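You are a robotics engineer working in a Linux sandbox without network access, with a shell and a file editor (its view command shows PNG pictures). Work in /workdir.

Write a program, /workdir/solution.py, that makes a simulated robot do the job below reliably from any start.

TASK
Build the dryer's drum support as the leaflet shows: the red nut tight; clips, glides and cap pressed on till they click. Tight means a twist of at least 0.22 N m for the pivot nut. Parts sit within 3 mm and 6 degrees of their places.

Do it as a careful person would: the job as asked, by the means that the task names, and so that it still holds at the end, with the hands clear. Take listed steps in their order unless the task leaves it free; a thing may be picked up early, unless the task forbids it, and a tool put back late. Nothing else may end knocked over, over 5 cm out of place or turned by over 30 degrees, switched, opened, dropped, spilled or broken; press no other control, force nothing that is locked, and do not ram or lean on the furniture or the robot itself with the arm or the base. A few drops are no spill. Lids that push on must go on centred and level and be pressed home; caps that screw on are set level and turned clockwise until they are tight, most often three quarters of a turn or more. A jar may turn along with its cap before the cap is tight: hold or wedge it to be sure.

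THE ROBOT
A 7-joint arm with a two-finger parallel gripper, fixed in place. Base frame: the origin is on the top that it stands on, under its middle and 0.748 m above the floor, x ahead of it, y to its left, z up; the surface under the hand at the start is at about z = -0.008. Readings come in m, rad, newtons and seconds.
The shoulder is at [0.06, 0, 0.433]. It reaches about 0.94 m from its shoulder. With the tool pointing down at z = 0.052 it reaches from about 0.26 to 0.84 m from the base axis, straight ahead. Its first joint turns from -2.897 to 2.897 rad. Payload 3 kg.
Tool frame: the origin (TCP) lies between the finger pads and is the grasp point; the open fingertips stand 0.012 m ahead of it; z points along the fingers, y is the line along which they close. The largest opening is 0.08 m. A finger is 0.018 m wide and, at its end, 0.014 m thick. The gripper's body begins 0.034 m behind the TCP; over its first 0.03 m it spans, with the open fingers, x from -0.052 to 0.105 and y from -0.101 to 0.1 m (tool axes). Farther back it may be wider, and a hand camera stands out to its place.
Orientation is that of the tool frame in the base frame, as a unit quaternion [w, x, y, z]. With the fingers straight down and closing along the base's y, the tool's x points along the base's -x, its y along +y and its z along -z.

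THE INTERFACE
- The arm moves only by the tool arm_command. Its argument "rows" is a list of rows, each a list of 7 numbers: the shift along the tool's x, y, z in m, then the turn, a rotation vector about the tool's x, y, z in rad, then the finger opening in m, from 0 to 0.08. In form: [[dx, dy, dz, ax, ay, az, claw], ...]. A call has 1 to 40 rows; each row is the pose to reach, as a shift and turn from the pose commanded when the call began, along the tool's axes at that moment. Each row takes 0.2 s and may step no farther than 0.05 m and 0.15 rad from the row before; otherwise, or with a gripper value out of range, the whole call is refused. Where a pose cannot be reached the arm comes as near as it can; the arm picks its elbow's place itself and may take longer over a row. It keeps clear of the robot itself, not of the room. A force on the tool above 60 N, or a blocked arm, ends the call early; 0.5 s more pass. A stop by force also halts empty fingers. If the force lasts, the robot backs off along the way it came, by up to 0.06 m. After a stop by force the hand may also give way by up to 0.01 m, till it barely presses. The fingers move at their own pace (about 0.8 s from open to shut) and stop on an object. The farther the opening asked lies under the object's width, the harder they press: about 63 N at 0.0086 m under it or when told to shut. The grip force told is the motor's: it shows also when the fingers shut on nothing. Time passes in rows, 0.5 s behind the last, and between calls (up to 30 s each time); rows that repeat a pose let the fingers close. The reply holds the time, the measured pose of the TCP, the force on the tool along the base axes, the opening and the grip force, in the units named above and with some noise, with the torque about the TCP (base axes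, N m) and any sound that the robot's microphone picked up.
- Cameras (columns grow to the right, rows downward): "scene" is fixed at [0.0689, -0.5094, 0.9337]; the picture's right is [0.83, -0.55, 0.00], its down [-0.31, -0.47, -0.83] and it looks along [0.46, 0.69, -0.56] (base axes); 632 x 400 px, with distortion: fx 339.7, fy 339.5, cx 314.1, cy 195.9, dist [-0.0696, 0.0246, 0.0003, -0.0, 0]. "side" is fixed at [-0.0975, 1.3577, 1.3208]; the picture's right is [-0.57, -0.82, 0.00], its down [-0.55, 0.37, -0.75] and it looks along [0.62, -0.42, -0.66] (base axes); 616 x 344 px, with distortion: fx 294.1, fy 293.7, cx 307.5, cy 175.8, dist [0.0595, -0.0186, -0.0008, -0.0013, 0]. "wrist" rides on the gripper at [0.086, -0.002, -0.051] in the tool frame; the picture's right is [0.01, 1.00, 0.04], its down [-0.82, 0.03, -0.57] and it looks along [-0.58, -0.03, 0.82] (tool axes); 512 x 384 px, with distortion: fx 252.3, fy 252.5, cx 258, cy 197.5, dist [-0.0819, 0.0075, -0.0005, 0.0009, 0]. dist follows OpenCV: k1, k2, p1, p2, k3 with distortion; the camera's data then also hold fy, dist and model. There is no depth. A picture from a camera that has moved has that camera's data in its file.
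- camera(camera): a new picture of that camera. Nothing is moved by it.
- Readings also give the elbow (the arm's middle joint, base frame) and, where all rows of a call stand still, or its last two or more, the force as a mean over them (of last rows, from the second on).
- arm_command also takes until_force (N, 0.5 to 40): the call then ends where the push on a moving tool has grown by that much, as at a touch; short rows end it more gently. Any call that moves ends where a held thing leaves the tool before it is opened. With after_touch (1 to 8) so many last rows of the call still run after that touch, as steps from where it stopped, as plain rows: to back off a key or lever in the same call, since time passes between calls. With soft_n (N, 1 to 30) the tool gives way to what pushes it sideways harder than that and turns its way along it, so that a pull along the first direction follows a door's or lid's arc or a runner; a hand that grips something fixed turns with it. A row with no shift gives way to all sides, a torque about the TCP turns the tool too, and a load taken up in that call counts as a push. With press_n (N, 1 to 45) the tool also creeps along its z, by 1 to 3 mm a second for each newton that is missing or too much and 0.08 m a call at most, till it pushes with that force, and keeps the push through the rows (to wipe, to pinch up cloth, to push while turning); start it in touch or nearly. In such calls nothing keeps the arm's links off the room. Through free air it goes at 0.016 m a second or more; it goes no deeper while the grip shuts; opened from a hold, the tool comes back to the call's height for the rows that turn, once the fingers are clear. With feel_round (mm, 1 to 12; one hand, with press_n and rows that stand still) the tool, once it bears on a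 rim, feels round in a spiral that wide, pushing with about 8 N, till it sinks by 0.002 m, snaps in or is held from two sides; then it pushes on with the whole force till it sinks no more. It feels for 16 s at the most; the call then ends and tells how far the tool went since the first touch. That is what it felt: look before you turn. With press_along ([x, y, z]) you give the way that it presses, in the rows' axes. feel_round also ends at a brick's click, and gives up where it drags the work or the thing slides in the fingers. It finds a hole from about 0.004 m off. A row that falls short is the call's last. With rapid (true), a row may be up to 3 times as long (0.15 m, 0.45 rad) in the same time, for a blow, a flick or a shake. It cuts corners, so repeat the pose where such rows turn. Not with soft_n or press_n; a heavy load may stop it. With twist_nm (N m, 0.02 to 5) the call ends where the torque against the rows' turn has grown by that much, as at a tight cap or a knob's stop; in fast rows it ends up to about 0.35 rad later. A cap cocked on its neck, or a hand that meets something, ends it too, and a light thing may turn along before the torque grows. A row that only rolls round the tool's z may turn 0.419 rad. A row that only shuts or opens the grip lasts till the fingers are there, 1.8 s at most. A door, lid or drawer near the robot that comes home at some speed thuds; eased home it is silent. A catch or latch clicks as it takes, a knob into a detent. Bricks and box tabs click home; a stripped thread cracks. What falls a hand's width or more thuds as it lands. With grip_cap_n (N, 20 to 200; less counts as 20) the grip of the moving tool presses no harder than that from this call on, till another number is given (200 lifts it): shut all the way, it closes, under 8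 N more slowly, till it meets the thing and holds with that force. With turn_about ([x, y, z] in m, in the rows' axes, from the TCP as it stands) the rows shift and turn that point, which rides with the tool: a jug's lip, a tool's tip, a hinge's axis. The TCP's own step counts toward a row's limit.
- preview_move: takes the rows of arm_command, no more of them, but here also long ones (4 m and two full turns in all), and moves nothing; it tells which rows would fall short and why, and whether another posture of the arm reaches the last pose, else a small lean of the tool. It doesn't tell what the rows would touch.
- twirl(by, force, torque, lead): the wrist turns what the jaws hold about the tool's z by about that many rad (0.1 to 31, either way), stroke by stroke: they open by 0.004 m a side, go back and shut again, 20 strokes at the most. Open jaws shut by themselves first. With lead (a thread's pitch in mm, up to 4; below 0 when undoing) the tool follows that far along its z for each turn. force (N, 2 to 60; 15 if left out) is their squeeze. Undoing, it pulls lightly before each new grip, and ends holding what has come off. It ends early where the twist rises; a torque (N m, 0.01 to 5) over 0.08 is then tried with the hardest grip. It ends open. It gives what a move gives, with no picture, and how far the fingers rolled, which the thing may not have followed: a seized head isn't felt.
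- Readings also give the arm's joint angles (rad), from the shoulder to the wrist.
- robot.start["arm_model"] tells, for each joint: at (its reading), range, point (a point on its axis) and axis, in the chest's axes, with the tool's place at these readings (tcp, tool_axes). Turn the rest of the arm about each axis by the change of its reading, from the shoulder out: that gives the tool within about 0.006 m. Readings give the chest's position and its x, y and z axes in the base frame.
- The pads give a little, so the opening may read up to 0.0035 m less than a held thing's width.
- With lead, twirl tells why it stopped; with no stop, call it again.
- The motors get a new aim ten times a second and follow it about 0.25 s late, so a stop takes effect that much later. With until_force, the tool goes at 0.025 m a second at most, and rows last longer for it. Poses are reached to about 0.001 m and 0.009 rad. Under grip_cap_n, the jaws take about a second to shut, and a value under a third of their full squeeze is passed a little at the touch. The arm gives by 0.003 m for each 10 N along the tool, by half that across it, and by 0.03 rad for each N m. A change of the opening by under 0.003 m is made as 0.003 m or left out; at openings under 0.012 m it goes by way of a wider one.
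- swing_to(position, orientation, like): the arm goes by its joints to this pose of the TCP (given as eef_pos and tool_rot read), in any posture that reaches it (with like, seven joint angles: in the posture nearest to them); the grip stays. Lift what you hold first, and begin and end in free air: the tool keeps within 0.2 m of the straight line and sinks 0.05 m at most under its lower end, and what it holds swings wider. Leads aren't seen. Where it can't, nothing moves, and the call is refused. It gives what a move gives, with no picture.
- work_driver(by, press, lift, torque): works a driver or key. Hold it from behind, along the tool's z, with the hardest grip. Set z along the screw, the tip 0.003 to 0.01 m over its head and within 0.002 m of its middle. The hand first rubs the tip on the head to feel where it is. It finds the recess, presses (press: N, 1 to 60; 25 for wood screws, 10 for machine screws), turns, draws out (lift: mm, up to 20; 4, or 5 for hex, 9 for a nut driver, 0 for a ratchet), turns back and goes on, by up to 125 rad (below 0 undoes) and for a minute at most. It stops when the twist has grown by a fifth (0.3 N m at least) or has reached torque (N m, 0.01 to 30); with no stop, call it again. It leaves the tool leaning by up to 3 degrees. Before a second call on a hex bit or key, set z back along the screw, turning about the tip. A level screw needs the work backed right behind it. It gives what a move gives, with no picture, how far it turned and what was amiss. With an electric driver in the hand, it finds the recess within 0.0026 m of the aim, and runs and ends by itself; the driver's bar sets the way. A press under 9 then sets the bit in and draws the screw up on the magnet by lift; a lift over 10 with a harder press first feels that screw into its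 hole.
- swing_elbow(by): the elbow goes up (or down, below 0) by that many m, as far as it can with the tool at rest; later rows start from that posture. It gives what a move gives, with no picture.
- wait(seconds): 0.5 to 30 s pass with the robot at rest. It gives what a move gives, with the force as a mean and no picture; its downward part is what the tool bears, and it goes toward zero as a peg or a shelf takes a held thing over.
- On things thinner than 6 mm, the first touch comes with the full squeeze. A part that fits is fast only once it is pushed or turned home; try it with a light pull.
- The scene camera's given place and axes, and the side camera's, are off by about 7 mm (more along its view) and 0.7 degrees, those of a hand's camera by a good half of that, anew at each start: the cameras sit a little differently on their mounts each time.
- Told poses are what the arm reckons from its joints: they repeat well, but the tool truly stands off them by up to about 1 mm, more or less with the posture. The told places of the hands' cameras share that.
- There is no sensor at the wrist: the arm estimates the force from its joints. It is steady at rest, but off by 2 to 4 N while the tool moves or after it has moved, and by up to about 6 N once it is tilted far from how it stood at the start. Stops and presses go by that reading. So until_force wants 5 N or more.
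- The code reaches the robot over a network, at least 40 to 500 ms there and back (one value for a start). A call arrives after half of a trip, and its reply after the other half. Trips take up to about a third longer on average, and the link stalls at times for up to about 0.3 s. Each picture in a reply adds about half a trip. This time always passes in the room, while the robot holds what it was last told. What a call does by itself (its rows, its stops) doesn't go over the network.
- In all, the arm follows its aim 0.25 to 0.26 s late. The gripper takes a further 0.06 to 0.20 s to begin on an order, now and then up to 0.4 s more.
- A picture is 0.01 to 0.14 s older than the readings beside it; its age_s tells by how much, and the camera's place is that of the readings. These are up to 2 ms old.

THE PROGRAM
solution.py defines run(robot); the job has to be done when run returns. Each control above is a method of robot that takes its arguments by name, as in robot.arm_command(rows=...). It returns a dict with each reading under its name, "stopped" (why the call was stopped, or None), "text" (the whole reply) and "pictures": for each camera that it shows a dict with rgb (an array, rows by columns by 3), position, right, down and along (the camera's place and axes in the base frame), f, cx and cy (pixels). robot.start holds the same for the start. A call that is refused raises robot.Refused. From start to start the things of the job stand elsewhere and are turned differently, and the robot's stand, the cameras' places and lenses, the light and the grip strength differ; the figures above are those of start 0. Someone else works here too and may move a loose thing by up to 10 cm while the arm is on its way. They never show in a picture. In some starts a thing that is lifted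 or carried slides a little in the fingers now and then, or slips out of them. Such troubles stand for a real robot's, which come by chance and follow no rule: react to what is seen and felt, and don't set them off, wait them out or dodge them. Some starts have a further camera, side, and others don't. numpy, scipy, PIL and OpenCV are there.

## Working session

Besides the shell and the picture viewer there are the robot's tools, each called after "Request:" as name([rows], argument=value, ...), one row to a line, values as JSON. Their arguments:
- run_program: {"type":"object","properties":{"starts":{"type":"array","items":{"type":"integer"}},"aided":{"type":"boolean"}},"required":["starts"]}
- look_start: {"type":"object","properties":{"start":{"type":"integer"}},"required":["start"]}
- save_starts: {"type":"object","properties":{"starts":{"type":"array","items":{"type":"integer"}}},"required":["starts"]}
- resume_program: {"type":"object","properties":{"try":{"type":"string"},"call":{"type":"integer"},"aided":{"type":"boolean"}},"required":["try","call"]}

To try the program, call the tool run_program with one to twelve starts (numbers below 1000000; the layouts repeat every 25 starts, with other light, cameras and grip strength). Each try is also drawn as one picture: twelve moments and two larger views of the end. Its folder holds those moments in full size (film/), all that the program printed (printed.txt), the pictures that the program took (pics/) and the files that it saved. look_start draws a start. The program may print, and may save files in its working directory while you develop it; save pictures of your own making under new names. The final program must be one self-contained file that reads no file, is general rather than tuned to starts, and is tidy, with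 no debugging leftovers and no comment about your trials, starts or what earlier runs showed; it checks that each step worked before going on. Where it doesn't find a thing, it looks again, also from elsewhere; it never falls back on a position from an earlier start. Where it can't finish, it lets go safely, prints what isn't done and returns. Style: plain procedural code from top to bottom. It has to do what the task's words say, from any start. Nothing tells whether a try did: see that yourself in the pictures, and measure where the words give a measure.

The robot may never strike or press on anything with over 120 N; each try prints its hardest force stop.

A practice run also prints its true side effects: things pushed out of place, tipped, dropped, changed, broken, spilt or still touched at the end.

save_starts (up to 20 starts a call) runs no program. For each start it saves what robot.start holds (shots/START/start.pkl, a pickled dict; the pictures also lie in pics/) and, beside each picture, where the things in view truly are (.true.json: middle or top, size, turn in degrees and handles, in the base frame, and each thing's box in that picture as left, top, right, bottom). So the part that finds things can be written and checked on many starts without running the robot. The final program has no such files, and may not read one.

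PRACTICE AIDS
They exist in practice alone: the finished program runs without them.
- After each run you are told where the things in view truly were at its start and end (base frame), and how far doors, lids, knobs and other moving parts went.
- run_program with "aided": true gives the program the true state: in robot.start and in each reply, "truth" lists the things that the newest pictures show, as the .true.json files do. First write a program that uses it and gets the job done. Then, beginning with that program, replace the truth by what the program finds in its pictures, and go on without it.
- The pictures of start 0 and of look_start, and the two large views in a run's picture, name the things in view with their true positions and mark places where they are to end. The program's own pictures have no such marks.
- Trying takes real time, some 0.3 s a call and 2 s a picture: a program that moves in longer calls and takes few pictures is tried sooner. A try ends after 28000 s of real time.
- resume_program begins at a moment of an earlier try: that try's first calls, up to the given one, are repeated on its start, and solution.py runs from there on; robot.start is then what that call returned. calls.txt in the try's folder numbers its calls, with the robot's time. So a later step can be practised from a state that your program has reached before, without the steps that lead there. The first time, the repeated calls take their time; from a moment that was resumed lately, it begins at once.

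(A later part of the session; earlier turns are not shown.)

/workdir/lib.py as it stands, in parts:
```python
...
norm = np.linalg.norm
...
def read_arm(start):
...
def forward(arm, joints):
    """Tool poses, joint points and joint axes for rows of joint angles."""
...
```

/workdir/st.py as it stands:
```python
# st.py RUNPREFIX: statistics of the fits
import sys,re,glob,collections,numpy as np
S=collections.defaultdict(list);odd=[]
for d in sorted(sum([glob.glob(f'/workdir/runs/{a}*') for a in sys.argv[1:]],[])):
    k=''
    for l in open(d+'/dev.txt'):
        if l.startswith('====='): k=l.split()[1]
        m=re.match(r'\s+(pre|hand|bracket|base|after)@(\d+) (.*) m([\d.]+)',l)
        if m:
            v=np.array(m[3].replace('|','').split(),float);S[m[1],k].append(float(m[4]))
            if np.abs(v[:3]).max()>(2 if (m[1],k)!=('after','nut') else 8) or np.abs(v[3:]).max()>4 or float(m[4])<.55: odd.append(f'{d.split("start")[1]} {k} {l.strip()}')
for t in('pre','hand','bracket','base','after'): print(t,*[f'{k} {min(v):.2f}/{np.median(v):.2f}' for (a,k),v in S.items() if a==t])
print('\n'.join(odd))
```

Request:
run_program(starts=[150,152,156,159,161])

```text
start 150: the program ran to its end; ended at 761 s after 340 calls; force stops 0; side effects: none; picture: runs/020_start150/film.png
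truly, at the start (base frame, m): drum support bracket middle [0.474, 0.164, 0.035], turned 2.0 degrees; idler arm middle [0.455, 0.336, 0.021], turned -112.0 degrees; idler pulley middle [0.585, 0.293, 0.012], turned -125.0 degrees; brass spacer middle [0.145, 0.327, -0.002], turned -37.0 degrees; drum roller middle [0.33, 0.315, 0.016], turned -158.0 degrees; fiber washer middle [0.187, 0.198, 0.01], turned 169.0 degrees; brass spacer middle [0.185, 0.376, -0.002], turned -35.0 degrees; drum roller middle [0.257, 0.19, 0.016], turned -113.0 degrees; fiber washer middle [0.183, 0.128, 0.01], turned -171.0 degrees; pivot nut middle [0.712, 0.182, 0.01], turned 32.0 degrees; axle cap middle [0.687, 0.032, 0.0], turned -13.0 degrees; triangle clip middle [0.722, 0.309, 0.006], turned -121.0 degrees; drum glide middle [0.653, 0.077, 0.01], turned -179.0 degrees; triangle clip middle [0.852, 0.156, -0.004], turned -101.0 degrees; drum glide middle [0.739, 0.017, 0.001], turned 140.0 degrees; green work board middle [0.485, 0.209, 0.0], turned -4.0 degrees
truly, at the end (base frame, m): drum support bracket middle [0.475, 0.164, 0.035], turned 2.0 degrees; idler arm middle [0.479, 0.123, 0.034], turned 2.0 degrees; idler pulley middle [0.525, 0.124, 0.033], turned -121.0 degrees; drum roller middle [0.373, 0.189, 0.041], turned 172.0 degrees; fiber washer middle [0.373, 0.189, 0.057], turned 172.0 degrees; brass spacer middle [0.373, 0.189, 0.021], turned -36.0 degrees; drum roller middle [0.576, 0.197, 0.041], turned -141.0 degrees; fiber washer middle [0.576, 0.197, 0.057], turned 175.0 degrees; pivot nut middle [0.433, 0.122, 0.031], turned -49.0 degrees; axle cap middle [0.525, 0.124, 0.052], turned -25.0 degrees; triangle clip middle [0.375, 0.188, 0.063], turned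 -118.0 degrees; drum glide middle [0.446, 0.211, 0.024], turned -178.0 degrees; triangle clip middle [0.578, 0.195, 0.063], turned -120.0 degrees; drum glide middle [0.5, 0.213, 0.024], turned -178.0 degrees; green work board middle [0.486, 0.209, 0.0], turned -4.0 degrees; drum support leaflet middle [0.572, 0.54, 0.124], turned 0.0 degrees
Twists 0.22 0.45 0.5
The nut bore a twist of 0.39 N m.
The drum support is built.

start 152: the program ran to its end; ended at 724 s after 339 calls; force stops 0; side effects: none; picture: runs/020_start152/film.png
truly, at the start (base frame, m): drum support bracket middle [0.424, 0.238, 0.037], turned -125.0 degrees; idler arm middle [0.596, 0.186, 0.021], turned 56.0 degrees; idler pulley middle [0.515, 0.022, 0.007], turned 43.0 degrees; brass spacer middle [0.587, 0.4, 0.006], turned -127.0 degrees; drum roller middle [0.649, 0.305, 0.016], turned 119.0 degrees; fiber washer middle [0.608, 0.469, 0.01], turned 81.0 degrees; brass spacer middle [0.708, 0.47, -0.003], turned 108.0 degrees; drum roller middle [0.458, 0.499, 0.006], turned -114.0 degrees; fiber washer middle [0.556, 0.513, 0.01], turned -128.0 degrees; pivot nut middle [0.303, 0.025, 0.009], turned -8.0 degrees; axle cap middle [0.183, 0.094, -0.001], turned -132.0 degrees; triangle clip middle [0.209, -0.071, -0.005], turned 59.0 degrees; drum glide middle [0.252, 0.039, 0.009], turned 104.0 degrees; triangle clip middle [0.364, -0.173, -0.005], turned 13.0 degrees; drum glide middle [0.193, 0.161, 0.0], turned -105.0 degrees
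truly, at the end (base frame, m): drum support bracket middle [0.425, 0.238, 0.036], turned -125.0 degrees; idler arm middle [0.387, 0.261, 0.035], turned -125.0 degrees; idler pulley middle [0.359, 0.222, 0.034], turned 111.0 degrees; brass spacer middle [0.512, 0.309, 0.021], turned -148.0 degrees; drum roller middle [0.513, 0.309, 0.042], turned 100.0 degrees; fiber washer middle [0.513, 0.309, 0.06], turned 120.0 degrees; drum roller middle [0.387, 0.132, 0.042], turned -88.0 degrees; fiber washer middle [0.387, 0.132, 0.06], turned 153.0 degrees; pivot nut middle [0.416, 0.301, 0.032], turned 124.0 degrees; axle cap middle [0.359, 0.221, 0.055], turned -109.0 degrees; triangle clip middle [0.515, 0.307, 0.066], turned -125.0 degrees; drum glide middle [0.483, 0.232, 0.024], turned 55.0 degrees; triangle clip middle [0.385, 0.131, 0.066], turned 115.0 degrees; drum glide middle [0.45, 0.185, 0.024], turned -125.0 degrees; green work board middle [0.463, 0.211, -0.001], turned -125.0 degrees
Twists -0.08 0.18 0.86
The nut bore a twist of 0.32 N m.
The drum support is built.

start 156: the program ran to its end; ended at 744 s after 348 calls; force stops 0; side effects: none; picture: runs/020_start156/film.png
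truly, at the start (base frame, m): drum support bracket middle [0.544, 0.038, 0.039], turned 176.0 degrees; idler arm middle [0.469, -0.147, 0.025], turned 110.0 degrees; idler pulley middle [0.356, -0.023, 0.016], turned 135.0 degrees; brass spacer middle [0.821, -0.248, 0.001], turned 157.0 degrees; drum roller middle [0.593, -0.245, 0.02], turned 3.0 degrees; fiber washer middle [0.791, -0.185, 0.015], turned 121.0 degrees; brass spacer middle [0.726, -0.196, 0.011], turned 149.0 degrees; drum roller middle [0.772, -0.028, 0.017], turned 2.0 degrees; fiber washer middle [0.829, -0.131, 0.015], turned 151.0 degrees; pivot nut middle [0.319, 0.032, 0.014], turned 89.0 degrees; axle cap middle [0.348, 0.177, 0.013], turned 164.0 degrees; triangle clip middle [0.245, -0.022, 0.01], turned -31.0 degrees; drum glide middle [0.329, 0.212, 0.014], turned -58.0 degrees; triangle clip middle [0.227, 0.058, 0.01], turned -113.0 degrees; drum glide middle [0.355, 0.116, 0.014], turned -54.0 degrees; drum support leaflet middle [0.41, -0.358, 0.128], turned 159.0 degrees
truly, at the end (base frame, m): drum support bracket middle [0.545, 0.037, 0.039], turned 177.0 degrees; idler arm middle [0.545, 0.078, 0.038], turned 176.0 degrees; idler pulley middle [0.499, 0.08, 0.037], turned 132.0 degrees; drum roller middle [0.643, 0.002, 0.045], turned 43.0 degrees; fiber washer middle [0.643, 0.002, 0.061], turned 175.0 degrees; drum roller middle [0.443, 0.015, 0.045], turned -76.0 degrees; fiber washer middle [0.442, 0.015, 0.061], turned 124.0 degrees; pivot nut middle [0.59, 0.075, 0.035], turned 138.0 degrees; axle cap middle [0.499, 0.08, 0.056], turned 130.0 degrees; triangle clip middle [0.646, 0.004, 0.067], turned -64.0 degrees; drum glide middle [0.515, -0.009, 0.028], turned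 177.0 degrees; triangle clip middle [0.442, 0.012, 0.067], turned 176.0 degrees; drum glide middle [0.568, -0.012, 0.028], turned -3.0 degrees; green work board middle [0.522, -0.061, 0.005], turned 149.0 degrees
Setback: the washer does not sit well in the fingers.
Twists 0.42 0.44 0.4
The nut bore a twist of 0.42 N m.
The drum support is built.

start 159: the program ran to its end; ended at 791 s after 312 calls; force stops 0; side effects: none; picture: runs/020_start159/film.png
truly, at the start (base frame, m): drum support bracket middle [0.397, 0.241, 0.039], turned -81.0 degrees; idler arm middle [0.253, 0.448, 0.027], turned -102.0 degrees; idler pulley middle [0.511, 0.525, 0.019], turned 78.0 degrees; brass spacer middle [0.104, 0.391, 0.014], turned -36.0 degrees; drum roller middle [0.194, 0.365, 0.022], turned -46.0 degrees; fiber washer middle [0.085, 0.29, 0.017], turned -16.0 degrees; brass spacer middle [0.026, 0.427, 0.014], turned -120.0 degrees; drum roller middle [0.217, 0.198, 0.019], turned 23.0 degrees; fiber washer middle [0.1, 0.229, 0.017], turned 173.0 degrees; pivot nut middle [0.602, 0.449, 0.016], turned -118.0 degrees; axle cap middle [0.708, 0.284, 0.006], turned -145.0 degrees; triangle clip middle [0.626, 0.564, 0.012], turned -13.0 degrees; drum glide middle [0.588, 0.403, 0.017], turned 10.0 degrees; triangle clip middle [0.716, 0.475, 0.012], turned 101.0 degrees; drum glide middle [0.659, 0.292, 0.007], turned -119.0 degrees; green work board middle [0.385, 0.391, 0.007], turned 13.0 degrees
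truly, at the end (base frame, m): drum support bracket middle [0.398, 0.24, 0.039], turned -81.0 degrees; idler arm middle [0.358, 0.231, 0.038], turned -81.0 degrees; idler pulley middle [0.365, 0.185, 0.035], turned 73.0 degrees; brass spacer middle [0.41, 0.346, 0.03], turned -41.0 degrees; drum roller middle [0.443, 0.143, 0.04], turned -157.0 degrees; fiber washer middle [0.444, 0.143, 0.056], turned 120.0 degrees; drum roller middle [0.41, 0.346, 0.05], turned 124.0 degrees; pivot nut middle [0.35, 0.277, 0.037], turned -42.0 degrees; axle cap middle [0.365, 0.185, 0.054], turned 150.0 degrees; triangle clip middle [0.442, 0.14, 0.062], turned 160.0 degrees; drum glide middle [0.441, 0.276, 0.029], turned 100.0 degrees; triangle clip middle [0.413, 0.345, 0.073], turned -81.0 degrees; drum glide middle [0.45, 0.222, 0.026], turned -80.0 degrees; green work board middle [0.385, 0.391, 0.007], turned 13.0 degrees
Twists 0.35 0.45 0.29
The nut bore a twist of 0.36 N m.
The drum support is built.

start 161: the program ran to its end; ended at 887 s after 381 calls; force stops 0; side effects: none; picture: runs/020_start161/film.png
truly, at the start (base frame, m): drum support bracket middle [0.539, 0.03, 0.034], turned -19.0 degrees; idler arm middle [0.538, 0.19, 0.02], turned 171.0 degrees; idler pulley middle [0.666, 0.145, 0.012], turned 19.0 degrees; brass spacer middle [0.301, 0.136, 0.007], turned 148.0 degrees; drum roller middle [0.366, 0.253, 0.015], turned 152.0 degrees; fiber washer middle [0.226, 0.121, 0.01], turned 164.0 degrees; brass spacer middle [0.306, 0.266, 0.007], turned -158.0 degrees; drum roller middle [0.296, -0.024, 0.012], turned 131.0 degrees; fiber washer middle [0.213, 0.056, 0.01], turned 151.0 degrees; pivot nut middle [0.754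, 0.015, 0.009], turned -104.0 degrees; axle cap middle [0.716, -0.147, 0.0], turned -7.0 degrees; triangle clip middle [0.851, -0.016, 0.006], turned 38.0 degrees; drum glide middle [0.853, -0.075, 0.01], turned -102.0 degrees; triangle clip middle [0.787, 0.091, 0.006], turned -38.0 degrees; drum glide middle [0.783, -0.171, 0.0], turned -98.0 degrees
truly, at the end (base frame, m): drum support bracket middle [0.539, 0.029, 0.034], turned -19.0 degrees; idler arm middle [0.529, -0.008, 0.033], turned -19.0 degrees; idler pulley middle [0.571, -0.022, 0.032], turned 16.0 degrees; brass spacer middle [0.456, 0.087, 0.02], turned 113.0 degrees; drum roller middle [0.64, 0.023, 0.039], turned 89.0 degrees; fiber washer middle [0.456, 0.087, 0.055], turned -148.0 degrees; brass spacer middle [0.64, 0.024, 0.02], turned 115.0 degrees; drum roller middle [0.456, 0.087, 0.039], turned 18.0 degrees; fiber washer middle [0.64, 0.023, 0.055], turned 101.0 degrees; pivot nut middle [0.487, 0.006, 0.03], turned 81.0 degrees; axle cap middle [0.571, -0.022, 0.05], turned -27.0 degrees; triangle clip middle [0.641, 0.022, 0.061], turned -139.0 degrees; drum glide middle [0.578, 0.064, 0.023], turned 161.0 degrees; triangle clip middle [0.457, 0.089, 0.061], turned -19.0 degrees; drum glide middle [0.529, 0.081, 0.023], turned -20.0 degrees; green work board middle [0.539, 0.083, 0.0], turned -14.0 degrees
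Setback: the fingers did not close well on the washer.
Setback: the fingers did not close well on the washer.
Setback: the arm found no free way.
Setback: the arm found no free way.
Setback: the arm found no free way.
Setback: the arm found no free way.
Twists 0.41 0.46 0.37
The nut bore a twist of 0.41 N m.
The drum support is built.
```

```bash
cd /workdir; grep -n "=====\|Setback" runs/020_start161/dev.txt; awk '/===== washer/{f=1} /===== clip/{f=0} f' runs/020_start161/dev.txt | cut -c1-150; python3 st.py 020
```

```text
2:===== glide call 23 cpu 22
20:===== glide call 44 cpu 24
37:===== spacer call 65 cpu 27
54:===== spacer call 83 cpu 28
68:===== roller call 100 cpu 30
83:===== roller call 118 cpu 32
97:===== washer call 135 cpu 33
107:Setback: the fingers did not close well on the washer.
114:Setback: the fingers did not close well on the washer.
125:Setback: the arm found no free way.
130:Setback: the arm found no free way.
135:Setback: the arm found no free way.
140:Setback: the arm found no free way.
158:===== washer call 223 cpu 45
176:===== clip call 242 cpu 47
193:===== clip call 261 cpu 49
210:===== idler arm call 280 cpu 51
225:===== nut call 297 cpu 54
251:===== pulley call 332 cpu 56
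269:===== cap call 352 cpu 60
===== washer call 135 cpu 33
   moved? basket 0.34
   again basket@139 -1.7 -3.1 0.0 | -0.0 0.0 -0.0 m0.69
   close@142 2 [227. 120.  10.] [-0.  0.  1.] 0.8 1.0
   plan 0 0 0 [-0. -0. 10.] room 15 1.9 0.1
# 143 arm_c [0.9, 1.1, 1.9] 0.0417 0.0 
   pre@145 -0.3 0.3 0.2 | 0.0 0.1 0.0 m0.80
   at 0.7 0.1 -0.3 | -0.1 0.3 -0.3
# 147 arm_c 20 [-0.2, 0.7, 3.1] 0.0 34.3 
# 148 arm_c [-0.3, 0.6, 0.6] 0.042 0.1 
Setback: the fingers did not close well on the washer.
   close@154 2 [227. 120.  10.] [-0.  0.  1.] 0.79 1.0
   plan 0 0 0 [-0. -0. 10.] room 15 1.9 0.1
   pre@156 0.0 0.2 0.2 | 0.0 0.0 -0.0 m0.79
   at 0.6 -0.2 0.2 | -0.1 0.0 -0.1
# 158 arm_c 20 [1.7, -0.3, -0.4] 0.0 22.1 
# 159 arm_c [1.7, -0.3, -0.5] 0.042 0.1 
Setback: the fingers did not close well on the washer.
   gone ['washer'] missing ['washer'] @ 163
   close@165 2 [198. 131.   3.] [-0. -0.  1.] 0.92 1.0
   plan -20 0 0 [ 6.  0. 10.] room 8 2.2 0.1
   pre@167 1.0 -0.1 -0.1 | -0.0 -0.0 -0.0 m0.92
   at 0.7 -0.7 0.2 | 0.0 -0.1 0.3
# 169 arm_c 20 [0.0, 1.9, -0.4] 0.023 18.3 
# 170 arm_c 200 [0.2, -1.6, -0.5] 0.0227 45.0 
# 171 swing_to REFUSED it found no way there; nothing moved
# 173 swing_to REFUSED it found no way there; nothing moved
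# 175 swing_to REFUSED it found no way there; nothing moved
Setback: the arm found no free way.
   down [20. 20.] [0.356 0.22  0.016] 0.015
# 178 swing_to REFUSED it found no way there; nothing moved
# 180 swing_to REFUSED it found no way there; nothing moved
# 182 swing_to REFUSED it found no way there; nothing moved
Setback: the arm found no free way.
   down [20. 20.] [0.356 0.22  0.016] 0.015
# 185 swing_to REFUSED it found no way there; nothing moved
# 187 swing_to REFUSED it found no way there; nothing moved
# 190 swing_to REFUSED it found no way there; nothing moved
Setback: the arm found no free way.
   down [20. 20.] [0.356 0.22  0.016] 0.015
# 193 swing_to REFUSED it found no way there; nothing moved
# 195 swing_to REFUSED it found no way there; nothing moved
# 198 swing_to REFUSED it found no way there; nothing moved
Setback: the arm found no free way.
   down [20. 20.] [0.356 0.22  0.016] 0.015
# 201 swing_to REFUSED it found no way there; nothing moved
# 205 arm_c [0.8, 0.0, 2.5] 0.0367 0.0 
   gone ['washer'] missing ['washer'] @ 208
   close@210 2 [358. 218.   3.] [ 0. -0.  1.] 0.9 1.0
   plan 0 0 0 [ 0. -0. 10.] room 15 1.2 0.0
# 211 arm_c [1.3, -2.2, 2.0] 0.0417 0.0 
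   pre@213 -0.2 0.3 -0.0 | -0.0 -0.0 -0.0 m0.91
   at 0.1 -0.3 2.0 | 0.2 0.0 -0.1
# 215 arm_c 20 [-0.4, -1.9, 4.6] 0.0235 18.4 
   hand@218 0.1 -0.2 0.6 | -0.1 -0.1 0.0 m0.82
   bracket@218 -0.7 0.3 0.1 | 0.0 -0.1 -0.2 m0.79
# 220 arm_c 7 [1.2, -0.1, 3.0] 0.0232 18.4 
   off -0.2 0.4 -0.1 | -0.1 0.5 0.1
# 221 arm_c [0.4, 0.1, 0.4] 0.0372 0.1 
   bracket@223 -0.0 0.2 -0.2 | 0.1 -0.1 0.1 m0.69
   after@223 -0.1 0.1 0.1 | -0.1 0.1 -0.0 m0.83
===== washer call 223 cpu 45
   close@227 2 [214.  56.  10.] [-0. -0.  1.] 0.76 1.0
   plan -25 0 0 [ 5. -0.  6.] room 11 0.6 0.1
# 228 arm_c [0.9, -0.8, -0.6] 0.0412 0.1 
   pre@230 -0.4 0.7 0.2 | -0.0 0.1 -0.0 m0.76
   at 0.4 0.4 -0.1 | -0.1 0.1 -0.3
# 232 arm_c 20 [-2.5, 1.7, 1.0] 0.0235 18.1 
# 233 arm_c 200 [2.0, 0.5, 0.7] 0.0232 44.9 
   slid? 3.27
   hand@236 2.0 0.3 0.1 | -0.4 -1.2 0.2 m0.83
   bracket@236 0.5 0.5 0.8 | -0.1 0.4 0.1 m0.81
# 238 arm_c 7 [-0.3, -0.8, -0.5] 0.023 43.5 stopped in row 4: TOUCH
   off -0.1 0.2 12.0 | -0.1 -0.2 -0.0
# 239 arm_c 10 4 [-0.8, -1.1, 2.1] 0.023 43.7 the tool went since the first touch: [-0.0022, -0.0002, -0.0108] | stopped in row 8: it sank and bears a
   off -2.2 -0.2 -0.4 | -0.1 -0.7 -0.0
# 240 arm_c [-0.7, -1.2, -0.1] 0.0378 0.2 
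   bracket@242 -0.2 0.0 -0.3 | 0.0 -0.1 -0.0 m0.82
   after@242 0.1 -0.2 0.4 | -0.0 0.4 -0.0 m0.82
pre glide 0.60/0.71 spacer 0.85/0.89 roller 0.71/0.84 washer 0.76/0.85 clip 0.78/0.91 idler 0.86/0.93 nut 0.90/0.94 pulley 0.63/0.70 cap 0.84/0.90
hand glide 0.62/0.70 spacer 0.67/0.86 roller 0.72/0.74 washer 0.61/0.80 clip 0.68/0.79 idler 0.76/0.86 nut 0.72/0.74 pulley 0.65/0.69 cap 0.58/0.66
bracket glide 0.65/0.77 spacer 0.62/0.81 roller 0.53/0.83 washer 0.61/0.79 clip 0.69/0.82 idler 0.83/0.88 nut 0.70/0.86 pulley 0.77/0.81 cap 0.76/0.87
base pulley 0.74/0.82 cap 0.67/0.81
after glide 0.57/0.72 spacer 0.77/0.82 roller 0.72/0.84 washer 0.75/0.82 clip 0.75/0.85 idler 0.83/0.87 nut 0.77/0.88 pulley 0.61/0.64 cap 0.72/0.85
150 clip after@232 0.2 0.5 2.2 | -0.9 0.1 -0.6 m0.88
152 glide after@53 0.2 0.3 2.5 | -1.3 0.6 -0.6 m0.70
152 glide after@74 0.2 0.2 4.5 | -2.5 0.4 -0.4 m0.76
152 spacer after@119 0.1 -0.5 3.5 | 0.6 0.4 0.0 m0.80
156 roller bracket@124 -0.3 -1.3 -0.6 | 0.2 0.1 0.1 m0.53
156 washer hand@185 -7.2 -0.6 8.8 | -4.0 22.8 1.5 m0.69
156 washer bracket@204 3.1 1.5 0.6 | -0.0 0.1 -0.1 m0.74
159 glide after@43 0.1 -0.2 3.2 | 0.7 -0.0 1.3 m0.57
159 glide after@45 -0.1 -0.4 2.2 | 0.2 -1.3 1.3 m0.69
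159 glide pre@60 2.1 -0.6 -0.1 | 0.0 -0.0 0.3 m0.60
161 glide after@65 0.0 0.5 2.2 | 0.6 -0.1 -0.4 m0.67
161 nut after@316 0.1 -0.0 8.6 | -0.1 0.5 -0.0 m0.91
```

```bash
cd /workdir && python3 - <<'E'
import pickle,numpy as np,re
s,log=pickle.load(open('runs/020_start161/log.pkl','rb'))
for i in list(range(165,184))+list(range(196,205)):
    n,k,r=log[i]
    if n=='camera': continue
    if isinstance(r,str): print(i+1,n,'REF',np.round(k['position'],3),np.round(k['like'],2))
    else: print(i+1,n,len(k.get('rows',[])),r['eef_pos'],r['joint angles'],r['stopped'] or '', ' | '.join(l for l in r['text'].split('\n') if l and not re.match('mean force|time_s|eef_pos|tool_rot|wrist_|finger_gap|grip_force|joint|elbow|chest', l))[:150])
E
grep -c REFUSED runs/0{11,12,13,14,20}*/dev.txt | grep -v ':0'
```

```text
166 swing_to 0 [0.2141, 0.1264, 0.0681] [0.248, 0.689, -0.026, 2.574, -2.388, -0.262, -0.276]  
168 arm_command 7 [0.1974, 0.1322, 0.0155] [0.094, 0.874, 0.103, 2.519, -2.367, -0.098, -0.339]  
169 arm_command 2 [0.1974, 0.1322, 0.0154] [0.094, 0.876, 0.103, 2.519, -2.367, -0.096, -0.339]  
170 arm_command 7 [0.2131, 0.1271, 0.0683] [0.253, 0.686, -0.035, 2.583, -2.36, -0.26, -0.309]  
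171 swing_to REF [0.422 0.126 0.106] [ 0.12  0.4   0.11  2.61 -0.98  0.25 -1.92]
172 arm_command 6 [0.3265, 0.1607, 0.069] [0.426, 0.609, -0.117, 2.442, -2.299, -0.162, -0.354]  
173 swing_to REF [0.454 0.085 0.1  ] [ 0.2   0.47  0.01  2.42  0.01  0.6  -3.13]
174 arm_command 4 [0.4129, 0.1749, 0.0724] [0.737, 0.665, -0.389, 2.279, -2.213, -0.178, -0.398]  
175 swing_to REF [0.454 0.085 0.1  ] [ 0.2   0.47  0.01  2.42  0.01  0.6  -3.13]
176 arm_command 4 [0.4769, 0.1863, 0.079] [0.93, 0.761, -0.583, 2.143, -2.147, -0.202, -0.421]  
177 arm_command 3 [0.4762, 0.1866, 0.079] [0.934, 0.759, -0.585, 2.147, -2.147, -0.202, -0.419]  
178 swing_to REF [0.356 0.22  0.071] [ 0.59  0.52  0.04  2.5   0.04  0.47 -3.08]
179 arm_command 4 [0.4818, 0.2348, 0.0722] [1.079, 0.845, -0.644, 2.058, -2.11, -0.234, -0.428]  
180 swing_to REF [0.356 0.22  0.071] [ 0.59  0.52  0.04  2.5   0.04  0.47 -3.08]
181 arm_command 4 [0.4835, 0.2708, 0.0645] [1.185, 0.923, -0.691, 1.984, -2.075, -0.262, -0.417]  
182 swing_to REF [0.478 0.279 0.108] [ 0.82  0.56 -0.26  2.33 -0.96  0.19 -1.86]
183 arm_command 4 [0.4875, 0.3013, 0.0777] [1.232, 0.908, -0.705, 1.965, -2.054, -0.251, -0.428]  
184 arm_command 3 [0.4877, 0.301, 0.0778] [1.229, 0.906, -0.703, 1.967, -2.054, -0.25, -0.429]  
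197 swing_to 0 [0.4819, 0.3481, 0.2259] [1.464, 0.744, -0.995, 1.932, -2.187, -0.559, 0.065]  
198 swing_to REF [0.356 0.22  0.172] [-0.    0.18  0.55  2.69  0.44  0.51 -2.48]
199 arm_command 4 [0.5056, 0.3703, 0.1881] [0.904, 0.559, -0.393, 2.063, -1.817, -0.187, -0.335]  
200 arm_command 3 [0.5058, 0.3701, 0.1881] [0.904, 0.559, -0.393, 2.063, -1.819, -0.187, -0.333]  
201 swing_to REF [0.356 0.22  0.071] [ 1.49  0.7  -0.64  2.73 -0.22 -0.21  1.71]
202 arm_command 12 [0.4281, 0.3671, 0.1275] [1.082, 0.595, -0.449, 2.316, -1.164, -0.187, 0.251]  
203 swing_to 0 [0.3554, 0.2195, 0.0719] [1.461, 0.682, -0.56, 2.737, 0.031, -0.213, 1.508]  
204 arm_command 6 [0.3559, 0.22, 0.016] [1.36, 0.874, -0.443, 2.63, 0.044, -0.311, 1.543]  
205 arm_command 2 [0.3558, 0.2202, 0.0161] [1.367, 0.873, -0.447, 2.628, 0.045, -0.297, 1.541]  
runs/013_start140/dev.txt:6
runs/013_start141/dev.txt:1
runs/014_start144/dev.txt:6
runs/020_start150/dev.txt:1
runs/020_start156/dev.txt:1
runs/020_start161/dev.txt:13
```

```bash
cd /workdir && cat > r1.py <<'E'
import pickle,numpy as np,glob
from lib import *
R=[]
for d in sorted(glob.glob('runs/0*/log.pkl')):
    s,log=pickle.load(open(d,'rb')); arm=read_arm(s); q=np.array(s['joint angles']); gf=0
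    for i,(n,k,r) in enumerate(log):
        if n=='swing_to' and 'like' in k:
            leg=np.linspace(q,k['like'],40); T=forward(arm,leg)[0]; tr=T[:,:3,3]
            dip=min(tr[0,2],tr[-1,2])-tr[:,2].min(); dev=norm(tr-np.linspace(tr[0],tr[-1],40),axis=1).max()
            tilt=np.degrees(np.arccos(-T[:,2,2]))
            R.append((isinstance(r,str),d[5:17],i+1,q,np.array(k['like']),dip,dev,tilt.max(),tilt[0],tilt[-1],gf>10,tr[:,2].min(),r if isinstance(r,str) else ''))
        if not isinstance(r,str) and 'joint angles' in r: q=np.array(r['joint angles']); gf=r['grip_force']
pickle.dump(R,open('/tmp/sw.pkl','wb'))
np.set_printoptions(precision=2,suppress=True,linewidth=200)
print(len(R))
for x in R:
    if x[0]: print(x[1],x[2],x[3][3:],x[4][3:],np.array(x[5:10]),x[10],round(x[11],3),x[12][:20])
print('accepted with big q5 change')
for x in R:
    if not x[0] and abs(x[3][4]-x[4][4])>1.3 and max(abs(x[3][4]),abs(x[4][4]))>1.9: print(x[1],x[2],x[3][3:],x[4][3:],np.array(x[5:10]),x[10],round(x[11],3))
E
python3 -W ignore r1.py | cut -c1-170 | head -90
```

```text
3515
010_start102 260 [ 2.75  1.84 -0.25  1.61] [ 2.47 -0.01  0.24  1.33] [ 0.01  0.07 10.51  0.33  0.41] True 0.117 it found no way ther
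010_start102 262 [ 2.75  1.84 -0.25  1.61] [ 2.64  0.   -0.05  0.52] [0.   0.06 4.9  0.37 0.  ] True 0.062 it found no way ther
010_start102 264 [ 2.75  1.84 -0.25  1.61] [ 2.64  0.   -0.05  0.92] [0.   0.06 4.9  0.37 0.  ] True 0.062 it found no way ther
010_start102 266 [ 2.75  1.84 -0.25  1.61] [ 2.64  0.   -0.05  1.31] [0.   0.06 4.9  0.37 0.  ] True 0.062 it found no way ther
010_start102 268 [ 2.75  1.84 -0.25  1.61] [ 2.64  0.   -0.05  1.7 ] [0.   0.06 4.9  0.37 0.  ] True 0.062 it found no way ther
010_start102 270 [ 2.75  1.84 -0.25  1.61] [ 2.64 -0.   -0.05  0.13] [0.   0.06 4.9  0.37 0.  ] True 0.062 it found no way ther
010_start102 272 [ 2.75  1.84 -0.25  1.61] [ 2.64 -0.   -0.05 -0.26] [0.   0.06 4.9  0.37 0.  ] True 0.062 it found no way ther
010_start102 274 [ 2.75  1.84 -0.25  1.61] [ 2.64 -0.   -0.05 -0.66] [0.   0.06 4.9  0.37 0.  ] True 0.062 it found no way ther
010_start102 276 [ 2.75  1.84 -0.25  1.61] [ 2.64 -0.   -0.05 -1.05] [0.   0.06 4.9  0.37 0.  ] True 0.062 it found no way ther
010_start102 278 [ 2.75  1.84 -0.25  1.61] [ 2.64 -0.   -0.05 -1.44] [0.   0.06 4.9  0.37 0.  ] True 0.062 it found no way ther
013_start140 362 [ 2.83 -1.04  0.57 -0.42] [ 2.85 -2.57 -0.21 -0.3 ] [ 0.01  0.06 27.61 27.61 14.63] False 0.125 it found no way ther
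013_start140 364 [ 2.84 -1.75  0.18 -0.36] [ 2.85 -2.57 -0.21 -0.3 ] [ 0.01  0.01 16.38 16.38 14.63] False 0.125 it found no way ther
013_start140 366 [ 2.87 -2.36 -0.16 -0.41] [ 2.85 -2.57 -0.21 -0.3 ] [ 0.    0.   14.63  9.51 14.63] False 0.129 it found no way ther
013_start140 473 [ 2.81 -2.71 -0.42 -0.03] [ 2.85 -2.57 -0.21 -0.3 ] [ 0.    0.   14.63 14.52 14.63] False 0.133 it found no way ther
013_start140 475 [ 2.85 -2.53 -0.28 -0.33] [ 2.85 -2.57 -0.21 -0.3 ] [ 0.    0.   14.64 14.6  14.63] False 0.133 it found no way ther
013_start140 477 [ 2.85 -2.53 -0.28 -0.33] [ 2.85 -2.57 -0.21 -0.3 ] [ 0.    0.   14.64 14.6  14.63] False 0.133 it found no way ther
013_start141 306 [ 2.85  1.82 -0.13  1.69] [ 2.84 -0.18 -0.33  1.15] [ 0.01  0.05 14.98 14.98 14.95] True 0.07 it found no way ther
014_start144 46 [2.76 1.06 0.68 0.4 ] [2.8  2.53 0.   0.38] [ 0.    0.06 32.74 32.74 12.3 ] False 0.077 it found no way ther
014_start144 48 [2.78 1.75 0.34 0.4 ] [2.8  2.53 0.   0.38] [ 0.    0.02 18.74 18.74 12.3 ] False 0.077 it found no way ther
014_start144 50 [2.82 2.37 0.06 0.51] [2.8  2.53 0.   0.38] [ 0.   0.  12.3  9.2 12.3] False 0.079 it found no way ther
014_start144 53 [ 2.81 -0.09  0.21 -0.41] [ 2.79 -2.56 -0.   -1.31] [ 0.01  0.04 14.91 13.46 12.3 ] False 0.075 it found no way ther
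014_start144 55 [ 2.83 -0.54  0.1  -0.85] [ 2.79 -2.56 -0.   -1.31] [ 0.01  0.03 14.9  14.83 12.3 ] False 0.074 it found no way ther
014_start144 57 [ 2.87 -0.94 -0.01 -1.24] [ 2.79 -2.56 -0.   -1.31] [ 0.    0.02 14.23 14.23 12.3 ] False 0.073 it found no way ther
020_start150 159 [ 2.87 -1.26 -0.11 -1.35] [ 2.97 -0.77  0.18 -1.76] [ 0.    0.01 12.54 12.2  12.2 ] False 0.082 it found no way ther
020_start156 240 [ 2.84 -2.49  0.24 -0.84] [ 2.7  -0.01  0.05 -1.98] [0.   0.04 8.33 0.3  0.38] True 0.074 it found no way ther
020_start161 171 [ 2.58 -2.36 -0.26 -0.31] [ 2.61 -0.98  0.25 -1.92] [ 0.    0.04 20.08 20.08  9.43] True 0.065 it found no way ther
020_start161 173 [ 2.44 -2.3  -0.16 -0.35] [ 2.42  0.01  0.6  -3.13] [ 0.    0.08 20.12  3.19 20.12] True 0.068 it found no way ther
020_start161 175 [ 2.28 -2.21 -0.18 -0.4 ] [ 2.42  0.01  0.6  -3.13] [ 0.    0.08 20.12  8.97 20.12] True 0.073 it found no way ther
020_start161 178 [ 2.15 -2.15 -0.2  -0.42] [ 2.5   0.04  0.47 -3.08] [ 0.    0.07 20.   17.28 20.  ] True 0.068 it found no way ther
020_start161 180 [ 2.06 -2.11 -0.23 -0.43] [ 2.5   0.04  0.47 -3.08] [ 0.01  0.07 21.23 19.57 20.  ] True 0.064 it found no way ther
020_start161 182 [ 1.98 -2.08 -0.26 -0.42] [ 2.33 -0.96  0.19 -1.86] [ 0.    0.03 23.55 21.39 19.29] True 0.064 it found no way ther
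020_start161 185 [ 1.97 -2.05 -0.25 -0.43] [ 2.52 -0.13  0.44 -3.37] [ 0.    0.06 25.04 23.42 20.  ] True 0.068 it found no way ther
020_start161 187 [ 1.93 -2.09 -0.24 -0.49] [ 2.3  -1.05  0.19 -2.06] [ 0.    0.02 27.31 25.17 23.63] True 0.072 it found no way ther
020_start161 190 [ 1.95 -2.15 -0.34 -0.51] [ 2.33 -1.06  0.21 -2.09] [ 0.    0.03 31.24 26.96 27.34] True 0.135 it found no way ther
020_start161 193 [ 1.96 -2.16 -0.21 -0.61] [ 2.36 -0.85  0.12 -1.65] [ 0.01  0.02 30.62 30.62 12.75] True 0.113 it found no way ther
020_start161 195 [ 1.98 -1.98 -0.29 -0.45] [ 2.43 -0.67  0.18 -1.67] [ 0.    0.03 23.62 23.62 11.48] True 0.109 it found no way ther
020_start161 198 [ 1.93 -2.19 -0.56  0.07] [ 2.69  0.44  0.51 -2.48] [ 0.    0.11 28.58 21.6  19.99] True 0.169 it found no way ther
020_start161 201 [ 2.06 -1.82 -0.19 -0.33] [ 2.73 -0.22 -0.21  1.71] [ 0.    0.07 28.59 28.59 20.  ] True 0.071 it found no way ther
accepted with big q5 change
009_start106 175 [ 2.76 -0.05  0.62 -0.02] [ 2.82 -2.44  0.22 -1.74] [ 0.01  0.04 35.86 35.86  0.  ] False 0.066
009_start106 181 [ 2.81 -2.45  0.21 -1.72] [ 2.52 -1.05  0.38 -0.72] [ 0.    0.02 13.54  0.08 13.14] True 0.072
009_start106 195 [ 2.78 -0.02  0.6   0.01] [ 2.85 -2.34  0.23 -0.65] [ 0.    0.04 35.72 35.72  8.83] False 0.073
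009_start106 201 [ 2.86 -2.33  0.24 -0.67] [ 2.64  0.14  0.25 -2.65] [ 0.    0.04 13.09  9.01  8.77] True 0.076
010_start101 223 [2.62 1.11 0.43 0.44] [ 2.47  2.6  -0.37  0.41] [ 0.    0.07 25.77 25.75 10.47] False 0.107
010_start101 226 [ 2.48  2.56 -0.38  0.47] [ 2.35 -0.08  1.09 -0.06] [ 0.03  0.15 50.05 10.51 50.05] False 0.072
010_start101 237 [2.46 1.18 0.54 0.36] [ 2.47  2.61 -0.37  0.41] [ 0.    0.07 32.44 32.44 10.47] False 0.105
010_start101 240 [ 2.43  2.66 -0.53  0.33] [2.49 1.33 0.33 0.14] [ 0.    0.06 17.27 10.26 17.27] False 0.112
010_start101 252 [ 2.46 -1.29  0.56 -0.56] [ 2.47 -2.64 -0.37 -0.75] [ 0.01  0.07 35.06 35.06 10.48] False 0.103
010_start101 255 [ 2.42 -2.73 -0.52 -0.65] [ 2.34 -0.39  1.15  0.19] [ 0.03  0.16 50.06 10.24 50.06] False 0.07
010_start101 266 [2.46 1.18 0.53 0.36] [ 2.47  2.61 -0.37  0.41] [ 0.    0.07 33.27 33.27 10.47] False 0.105
010_start101 268 [ 2.47  2.6  -0.38  0.42] [ 2.35 -0.08  1.09 -0.06] [ 0.03  0.15 50.05 10.53 50.05] False 0.072
010_start101 279 [2.46 1.18 0.53 0.37] [ 2.47  2.61 -0.37  0.41] [ 0.    0.07 32.24 32.24 10.47] False 0.105
010_start101 282 [ 2.42  2.66 -0.54  0.33] [2.48 1.33 0.33 0.14] [ 0.    0.06 17.03 10.56 17.03] False 0.111
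010_start101 294 [ 2.46 -1.28  0.55 -0.58] [ 2.46 -2.64 -0.37 -0.75] [ 0.01  0.07 35.26 35.26 10.48] False 0.103
010_start101 297 [ 2.42 -2.7  -0.53 -0.68] [ 2.34 -0.39  1.15  0.19] [ 0.03  0.16 50.05 10.47 50.05] False 0.068
010_start101 308 [2.46 1.17 0.53 0.37] [ 2.47  2.61 -0.37  0.41] [ 0.    0.07 33.01 33.01 10.47] False 0.105
010_start101 310 [ 2.48  2.55 -0.38  0.47] [ 2.35 -0.08  1.09 -0.06] [ 0.03  0.15 50.06 10.57 50.06] False 0.071
010_start101 321 [2.46 1.19 0.54 0.35] [ 2.47  2.61 -0.37  0.41] [ 0.    0.07 32.52 32.52 10.47] False 0.104
010_start101 324 [ 2.44  2.63 -0.53  0.36] [2.49 1.32 0.33 0.15] [ 0.    0.06 17.43 10.18 17.43] False 0.11
010_start101 336 [ 2.46 -1.28  0.56 -0.57] [ 2.47 -2.64 -0.37 -0.75] [ 0.01  0.07 35.31 35.31 10.48] False 0.103
010_start101 339 [ 2.42 -2.71 -0.52 -0.66] [ 2.34 -0.39  1.15  0.19] [ 0.03  0.16 50.07 10.18 50.07] False 0.069
010_start102 45 [2.24 2.36 0.24 0.38] [2.77 0.09 1.12 0.07] [ 0.    0.13 38.47 29.54 33.73] False 0.086
010_start102 47 [2.77 0.09 1.12 0.07] [ 2.66 -2.48 -0.07 -0.21] [ 0.    0.14 33.79 33.79  9.24] False 0.072
010_start102 55 [ 2.63 -2.4  -0.03 -0.12] [ 2.65 -0.92  0.19 -1.42] [ 0.    0.03 10.22 10.22  3.06] True 0.06
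010_start102 190 [2.9  0.03 1.1  0.03] [ 2.79 -2.13  0.08 -1.48] [ 0.    0.12 33.69 33.69  9.24] False 0.067
010_start102 199 [ 2.82 -2.52  0.29 -1.5 ] [ 2.6  -1.07  0.36 -0.59] [ 0.    0.04 13.14  0.42 12.7 ] True 0.059
010_start102 283 [2.64 2.12 0.04 1.41] [2.76 0.55 1.03 0.55] [ 0.    0.09 35.11  0.31 33.73] False 0.073
010_start105 27 [2.78 0.02 1.13 0.03] [ 2.67  2.43 -0.13  0.01] [ 0.    0.15 31.   31.   11.87] False 0.091
010_start105 35 [ 2.61  2.41 -0.17  1.39] [ 2.9   0.06 -0.22 -0.98] [ 0.    0.14 10.31 10.31 10.07] True 0.078
010_start105 91 [ 2.09  0.04  0.16 -0.34] [ 1.81  1.98 -0.01  0.68] [ 0.    0.03 30.   11.96 30.  ] False 0.066
010_start105 96 [1.82 1.96 0.01 0.72] [ 2.42 -0.04  0.81 -0.04] [ 0.    0.08 31.01 30.01 29.78] True 0.067
010_start105 187 [2.23 0.03 0.27 0.56] [ 2.79  2.13  0.02 -1.38] [0.   0.08 7.48 0.21 0.07] True 0.082
010_start105 231 [2.58 0.01 0.01 0.98] [2.79 2.09 0.   0.23] [0.   0.05 0.29 0.28 0.05] True 0.068
010_start105 257 [ 2.72 -2.15  0.04 -1.92] [2.73 0.02 1.13 0.02] [ 0.    0.15 31.09  0.17 31.09] False 0.09
010_start105 262 [ 2.91  1.22 -0.24  1.24] [2.69 2.53 0.04 1.56] [ 0.    0.03 12.44 11.72  0.18] False 0.081
010_start105 295 [2.96 0.57 0.16 0.59] [2.83 2.29 0.09 0.45] [0.   0.03 6.79 6.79 0.25] True 0.101
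010_start105 303 [2.85 2.29 0.1  0.47] [2.8  0.39 1.03 0.42] [ 0.    0.13 34.9   0.22 31.1 ] False 0.105
010_start105 322 [ 2.81  2.46 -0.05  1.23] [2.8  0.1  1.13 0.09] [ 0.    0.13 31.94  0.66 31.09] False 0.122
010_start114 192 [ 2.92 -0.01 -0.18 -0.16] [ 2.3  -2.43 -0.32 -0.19] [ 0.    0.1  18.19  9.43  7.44] False 0.121
010_start114 205 [ 2.84  0.01 -0.33 -0.18] [ 2.26  2.37 -0.21  1.41] [ 0.    0.09 11.29  9.13  7.45] False 0.07
010_start114 235 [ 2.92 -0.03 -0.17 -0.14] [ 2.38 -2.04 -0.36 -0.87] [ 0.    0.07 24.55  9.24 21.03] False 0.146
010_start114 243 [ 2.28 -2.81 -0.56 -2.92] [ 2.01 -1.03  0.72 -2.02] [ 0.    0.13 60.23  9.56 53.74] False 0.235
010_start123 124 [ 2.69 -0.02  1.13 -0.05] [ 2.58  2.4  -0.27 -0.21] [ 0.    0.16 29.55 29.55 13.25] False 0.111
010_start123 163 [ 2.72 -1.04  0.58 -0.26] [ 2.75 -2.53 -0.24 -0.21] [ 0.    0.06 28.46 28.46 13.25] False 0.118
010_start123 166 [ 2.77 -2.4  -0.24 -0.36] [ 2.78 -0.74  0.35 -0.43] [ 0.01  0.05 15.21 13.18 15.21] False 0.107
011_start127 64 [ 2.78  2.05  0.53 -0.22] [ 2.58 -0.04  1.11 -0.04] [ 0.    0.06 42.6  32.54 32.57] False 0.07
011_start127 73 [ 2.82 -0.01  0.02 -2.93] [ 2.71 -2.55  0.39  0.09] [ 0.    0.05 18.24 10.24 18.24] False 0.056
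011_start127 76 [ 2.72 -2.55  0.41  0.07] [ 2.53 -0.05  1.12 -0.05] [ 0.    0.1  41.63 18.44 32.57] False 0.057
011_start127 81 [ 2.88 -0.91  0.43 -1.68] [ 2.8  -2.45  0.61  0.21] [ 0.    0.01 32.57 22.37 32.57] False 0.07
```

```bash
cd /workdir && cat > r2.py <<'E'
import pickle,numpy as np,glob
from lib import *
R=pickle.load(open('/tmp/sw.pkl','rb'))
arm=read_arm(pickle.load(open('runs/020_start161/log.pkl','rb'))[0])
np.set_printoptions(precision=2,suppress=True,linewidth=200)
F=[]
for x in R:
    if not x[10]: continue
    T,P,A=forward(arm,np.linspace(x[3],x[4],40)); u=T[:,2,:3]
    a0=np.degrees(np.arccos(np.clip(u@u[0],-1,1))); a1=np.degrees(np.arccos(np.clip(u@u[-1],-1,1)))
    F.append((x[0],x[1],x[2],np.array([a0.max(),a0[-1],np.minimum(a0,a1).max(),(a0+a1-a0[-1]).max(),np.abs(x[4]-x[3]).max(),P[:,4,2].min(),P[:,3,2].min()]),x[3],x[4]))
for f in F:
    if f[0] and '102' not in f[1]: print(*f[1:4])
ok=[f for f in F if not f[0]]
print(len(ok),np.max([f[3] for f in ok],0),np.percentile([f[3] for f in ok],95,axis=0),np.min([f[3] for f in ok],0))
for f in ok:
    if abs(f[4][4])>1.7: print(*f[1:3],f[3][:4],f[4][2:],f[5][2:])
E
python3 -W ignore r2.py | cut -c1-150
```

```text
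013_start141 306 [3.84 0.03 3.82 7.64 2.01 0.27 0.66]
020_start156 240 [ 8.61  0.68  8.09 16.01  2.48  0.28  0.67]
020_start161 171 [24.46 23.86 14.72  6.79  1.61  0.23  0.63]
020_start161 173 [18.1  18.1  17.43 29.02  2.78  0.27  0.65]
020_start161 175 [29.04 29.04 19.66 19.19  2.73  0.29  0.63]
020_start161 178 [36.9  36.9  21.21  6.59  2.66  0.28  0.61]
020_start161 180 [39.   39.   21.9   5.3   2.65  0.28  0.59]
020_start161 182 [7.76 7.76 3.9  6.24 1.44 0.29 0.57]
020_start161 185 [43.   43.   25.73 10.28  2.94  0.28  0.58]
020_start161 187 [13.37 13.37  7.12  2.58  1.57  0.3   0.57]
020_start161 190 [10.82 10.82  6.13  6.77  1.58  0.35  0.59]
020_start161 193 [20.55 20.55 11.69  3.24  1.31  0.31  0.61]
020_start161 195 [14.28 14.28  9.79  5.84  1.31  0.32  0.6 ]
020_start161 198 [40.65 40.65 19.66 16.45  2.63  0.35  0.64]
020_start161 201 [43.78 43.78 23.82  4.34  2.04  0.27  0.63]
979 [65.18 65.18 43.82 66.95  4.87  0.48  0.75] [42.88 42.86 21.75  8.07  2.14  0.33  0.69] [0.   0.   0.   0.   0.02 0.17 0.42]
009_start106 181 [13.57 13.19 10.57  8.07] [ 0.28  2.81 -2.45  0.21 -1.72] [ 0.23  2.52 -1.05  0.38 -0.72]
009_start106 201 [13.47 13.47  7.85  6.37] [ 0.03  2.86 -2.33  0.24 -0.67] [ 0.14  2.64  0.14  0.25 -2.65]
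009_start106 239 [1.32 0.01 1.32 2.65] [ 0.08  2.67 -2.14  0.05 -1.71] [-0.09  2.9  -1.11 -0.02 -2.7 ]
010_start102 55 [8.29 7.54 4.44 2.75] [ 0.14  2.63 -2.4  -0.03 -0.12] [ 0.39  2.65 -0.92  0.19 -1.42]
010_start102 199 [13.56 13.13 10.45  8.  ] [ 0.29  2.82 -2.52  0.29 -1.5 ] [ 0.25  2.6  -1.07  0.36 -0.59]
010_start102 259 [4.38 0.   4.38 8.76] [-0.14  2.69  2.25  0.09  1.31] [ 0.66  2.76  1.79 -0.26  1.66]
010_start105 35 [10.44  0.4  10.19 20.24] [ 0.41  2.61  2.41 -0.17  1.39] [ 0.42  2.9   0.06 -0.22 -0.98]
010_start105 96 [17.08  0.31 17.08 33.92] [0.28 1.82 1.96 0.01 0.72] [-0.03  2.42 -0.04  0.81 -0.04]
010_start105 267 [1.26 0.   1.26 2.53] [-0.07  2.7   2.5   0.04  1.61] [ 0.36  2.69  2.39 -0.19  1.65]
010_start105 268 [2.68 0.71 2.68 4.88] [ 0.36  2.68  2.43 -0.19  1.59] [ 0.85  2.58  1.97 -0.44  1.  ]
010_start105 269 [2.05 0.15 1.9  3.8 ] [ 0.85  2.59  1.97 -0.44  1.01] [ 0.06  2.64  1.97 -0.03  1.18]
010_start105 313 [4.37 0.01 4.36 8.72] [-0.13  2.69  2.21  0.08  1.64] [ 0.75  2.73  1.84 -0.3   1.88]
010_start105 314 [1.3  0.6  0.9  1.59] [ 0.65  2.72  1.93 -0.26  1.79] [ 0.45  2.75  2.5  -0.19  1.12]
010_start105 315 [1.6  0.12 1.6  3.19] [ 0.51  2.76  2.44 -0.2   1.2 ] [-0.04  2.77  2.56  0.04  1.14]
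010_start123 132 [1.51 0.01 1.51 3.02] [-0.13  2.74  2.15  0.07 -0.44] [ 0.05  2.99  1.02 -0.01  0.63]
011_start128 112 [7.66 6.66 5.24 4.63] [-0.01  2.71 -2.01 -0.   -1.56] [ 0.21  2.68 -0.73  0.22 -0.83]
011_start129 129 [1.32 0.   1.32 2.65] [ 0.1   2.73 -2.16  0.05 -1.74] [-0.06  2.99 -0.99 -0.01 -2.86]
011_start139 149 [8.54 7.76 4.69 2.98] [-0.03  2.71  2.04  0.02  0.42] [-0.18  2.63  0.79  0.25  0.14]
011_start139 184 [9.97 9.35 4.68 1.24] [-0.31  2.86  2.49  0.23  0.99] [-0.3   2.71  0.96  0.3   1.65]
011_start139 203 [5.63 5.63 2.92 0.22] [ 0.19  2.75 -2.33  0.12 -2.12] [ 0.65  2.89 -0.59  0.19 -1.52]
012_start134 116 [8.5  8.5  5.67 3.12] [-0.    2.76  2.36  0.2   1.21] [-0.07  2.69  0.95  0.29  1.38]
012_start135 131 [3.57 2.16 1.95 3.31] [ 0.01  2.72 -2.02  0.01 -1.46] [ 0.35  2.84 -0.57  0.17 -2.79]
012_start138 197 [ 9.16  1.01  9.16 17.52] [ 0.28  2.79 -2.39  0.21 -0.7 ] [-0.02  2.37 -0.02  0.26  0.99]
013_start141 242 [5.04 4.03 1.96 2.06] [ 0.03  2.72 -2.08  0.02 -1.32] [ 0.28  2.8  -0.66  0.19 -1.89]
013_start141 289 [2.55 0.34 2.31 4.51] [ 0.12  2.67 -2.19  0.07 -1.16] [-0.    2.78 -0.    0.01  0.81]
013_start141 308 [5.94 3.51 3.59 5.95] [-0.06  2.71  1.73 -0.09  0.95] [-0.55  2.84 -0.18 -0.33  1.15]
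014_start144 34 [2.66 0.02 2.66 5.32] [ 0.24  2.79 -2.38  0.16 -0.87] [-0.19  2.88 -1.9  -0.05 -1.32]
014_start144 35 [5.05 0.29 4.78 9.53] [-0.2   2.88 -1.89 -0.05 -1.33] [ 0.    2.6   0.    0.14 -0.73]
014_start146 195 [12.77 12.26  9.4   6.75] [ 0.08  2.72 -2.2   0.05 -2.54] [ 0.15  2.5  -0.93  0.31 -1.65]
014_start149 133 [0.23 0.   0.23 0.45] [ 0.05  2.7  -2.06  0.03 -1.45] [ 0.06  2.95 -0.92  0.01 -2.52]
014_start165 195 [16.61 16.32  8.72  2.25] [ 0.2   2.73 -2.23  0.12 -0.66] [ 0.17  2.31 -1.    0.42 -1.88]
020_start152 205 [13.32 12.91 10.4   8.13] [ 0.29  2.82 -2.55  0.29 -1.48] [ 0.24  2.6  -1.08  0.37 -0.57]
020_start152 264 [3.1 0.  3.1 6.2] [-0.16  2.69  2.22  0.1   1.06] [ 0.27  2.89  1.32 -0.08  1.91]
020_start156 220 [13.06 12.66  6.24  0.82] [ 0.29  2.82 -2.42  0.22 -1.79] [ 0.24  2.53 -1.04  0.37 -2.6 ]
020_start156 242 [6.95 6.95 3.63 1.28] [ 0.08  2.79 -1.78  0.12 -1.14] [-0.01  2.7  -0.01  0.05 -1.98]
020_start156 277 [1.31 0.01 1.31 2.62] [ 0.09  2.67 -2.14  0.05 -1.71] [-0.07  2.9  -1.11 -0.02 -2.71]
020_start159 118 [5.98 5.83 4.31 3.39] [-0.    2.76  2.36  0.21  1.27] [-0.07  2.68  0.96  0.3   1.67]
020_start159 172 [3.63 2.96 2.02 1.74] [ 0.27  2.63 -2.24  0.1  -1.62] [ 0.01  2.58  0.    0.18 -0.6 ]
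020_start161 111 [13.07 13.06  8.03  3.34] [0.1  2.76 2.13 0.15 1.53] [-0.16  2.79  0.73  0.25  0.8 ]
020_start161 189 [0.09 0.   0.09 0.19] [-0.73  1.92 -2.12 -0.23 -0.55] [-0.88  1.95 -2.15 -0.34 -0.51]
020_start161 197 [0.52 0.   0.52 1.04] [-0.77  1.99 -1.86 -0.38 -0.27] [-0.99  1.93 -2.19 -0.56  0.06]
```

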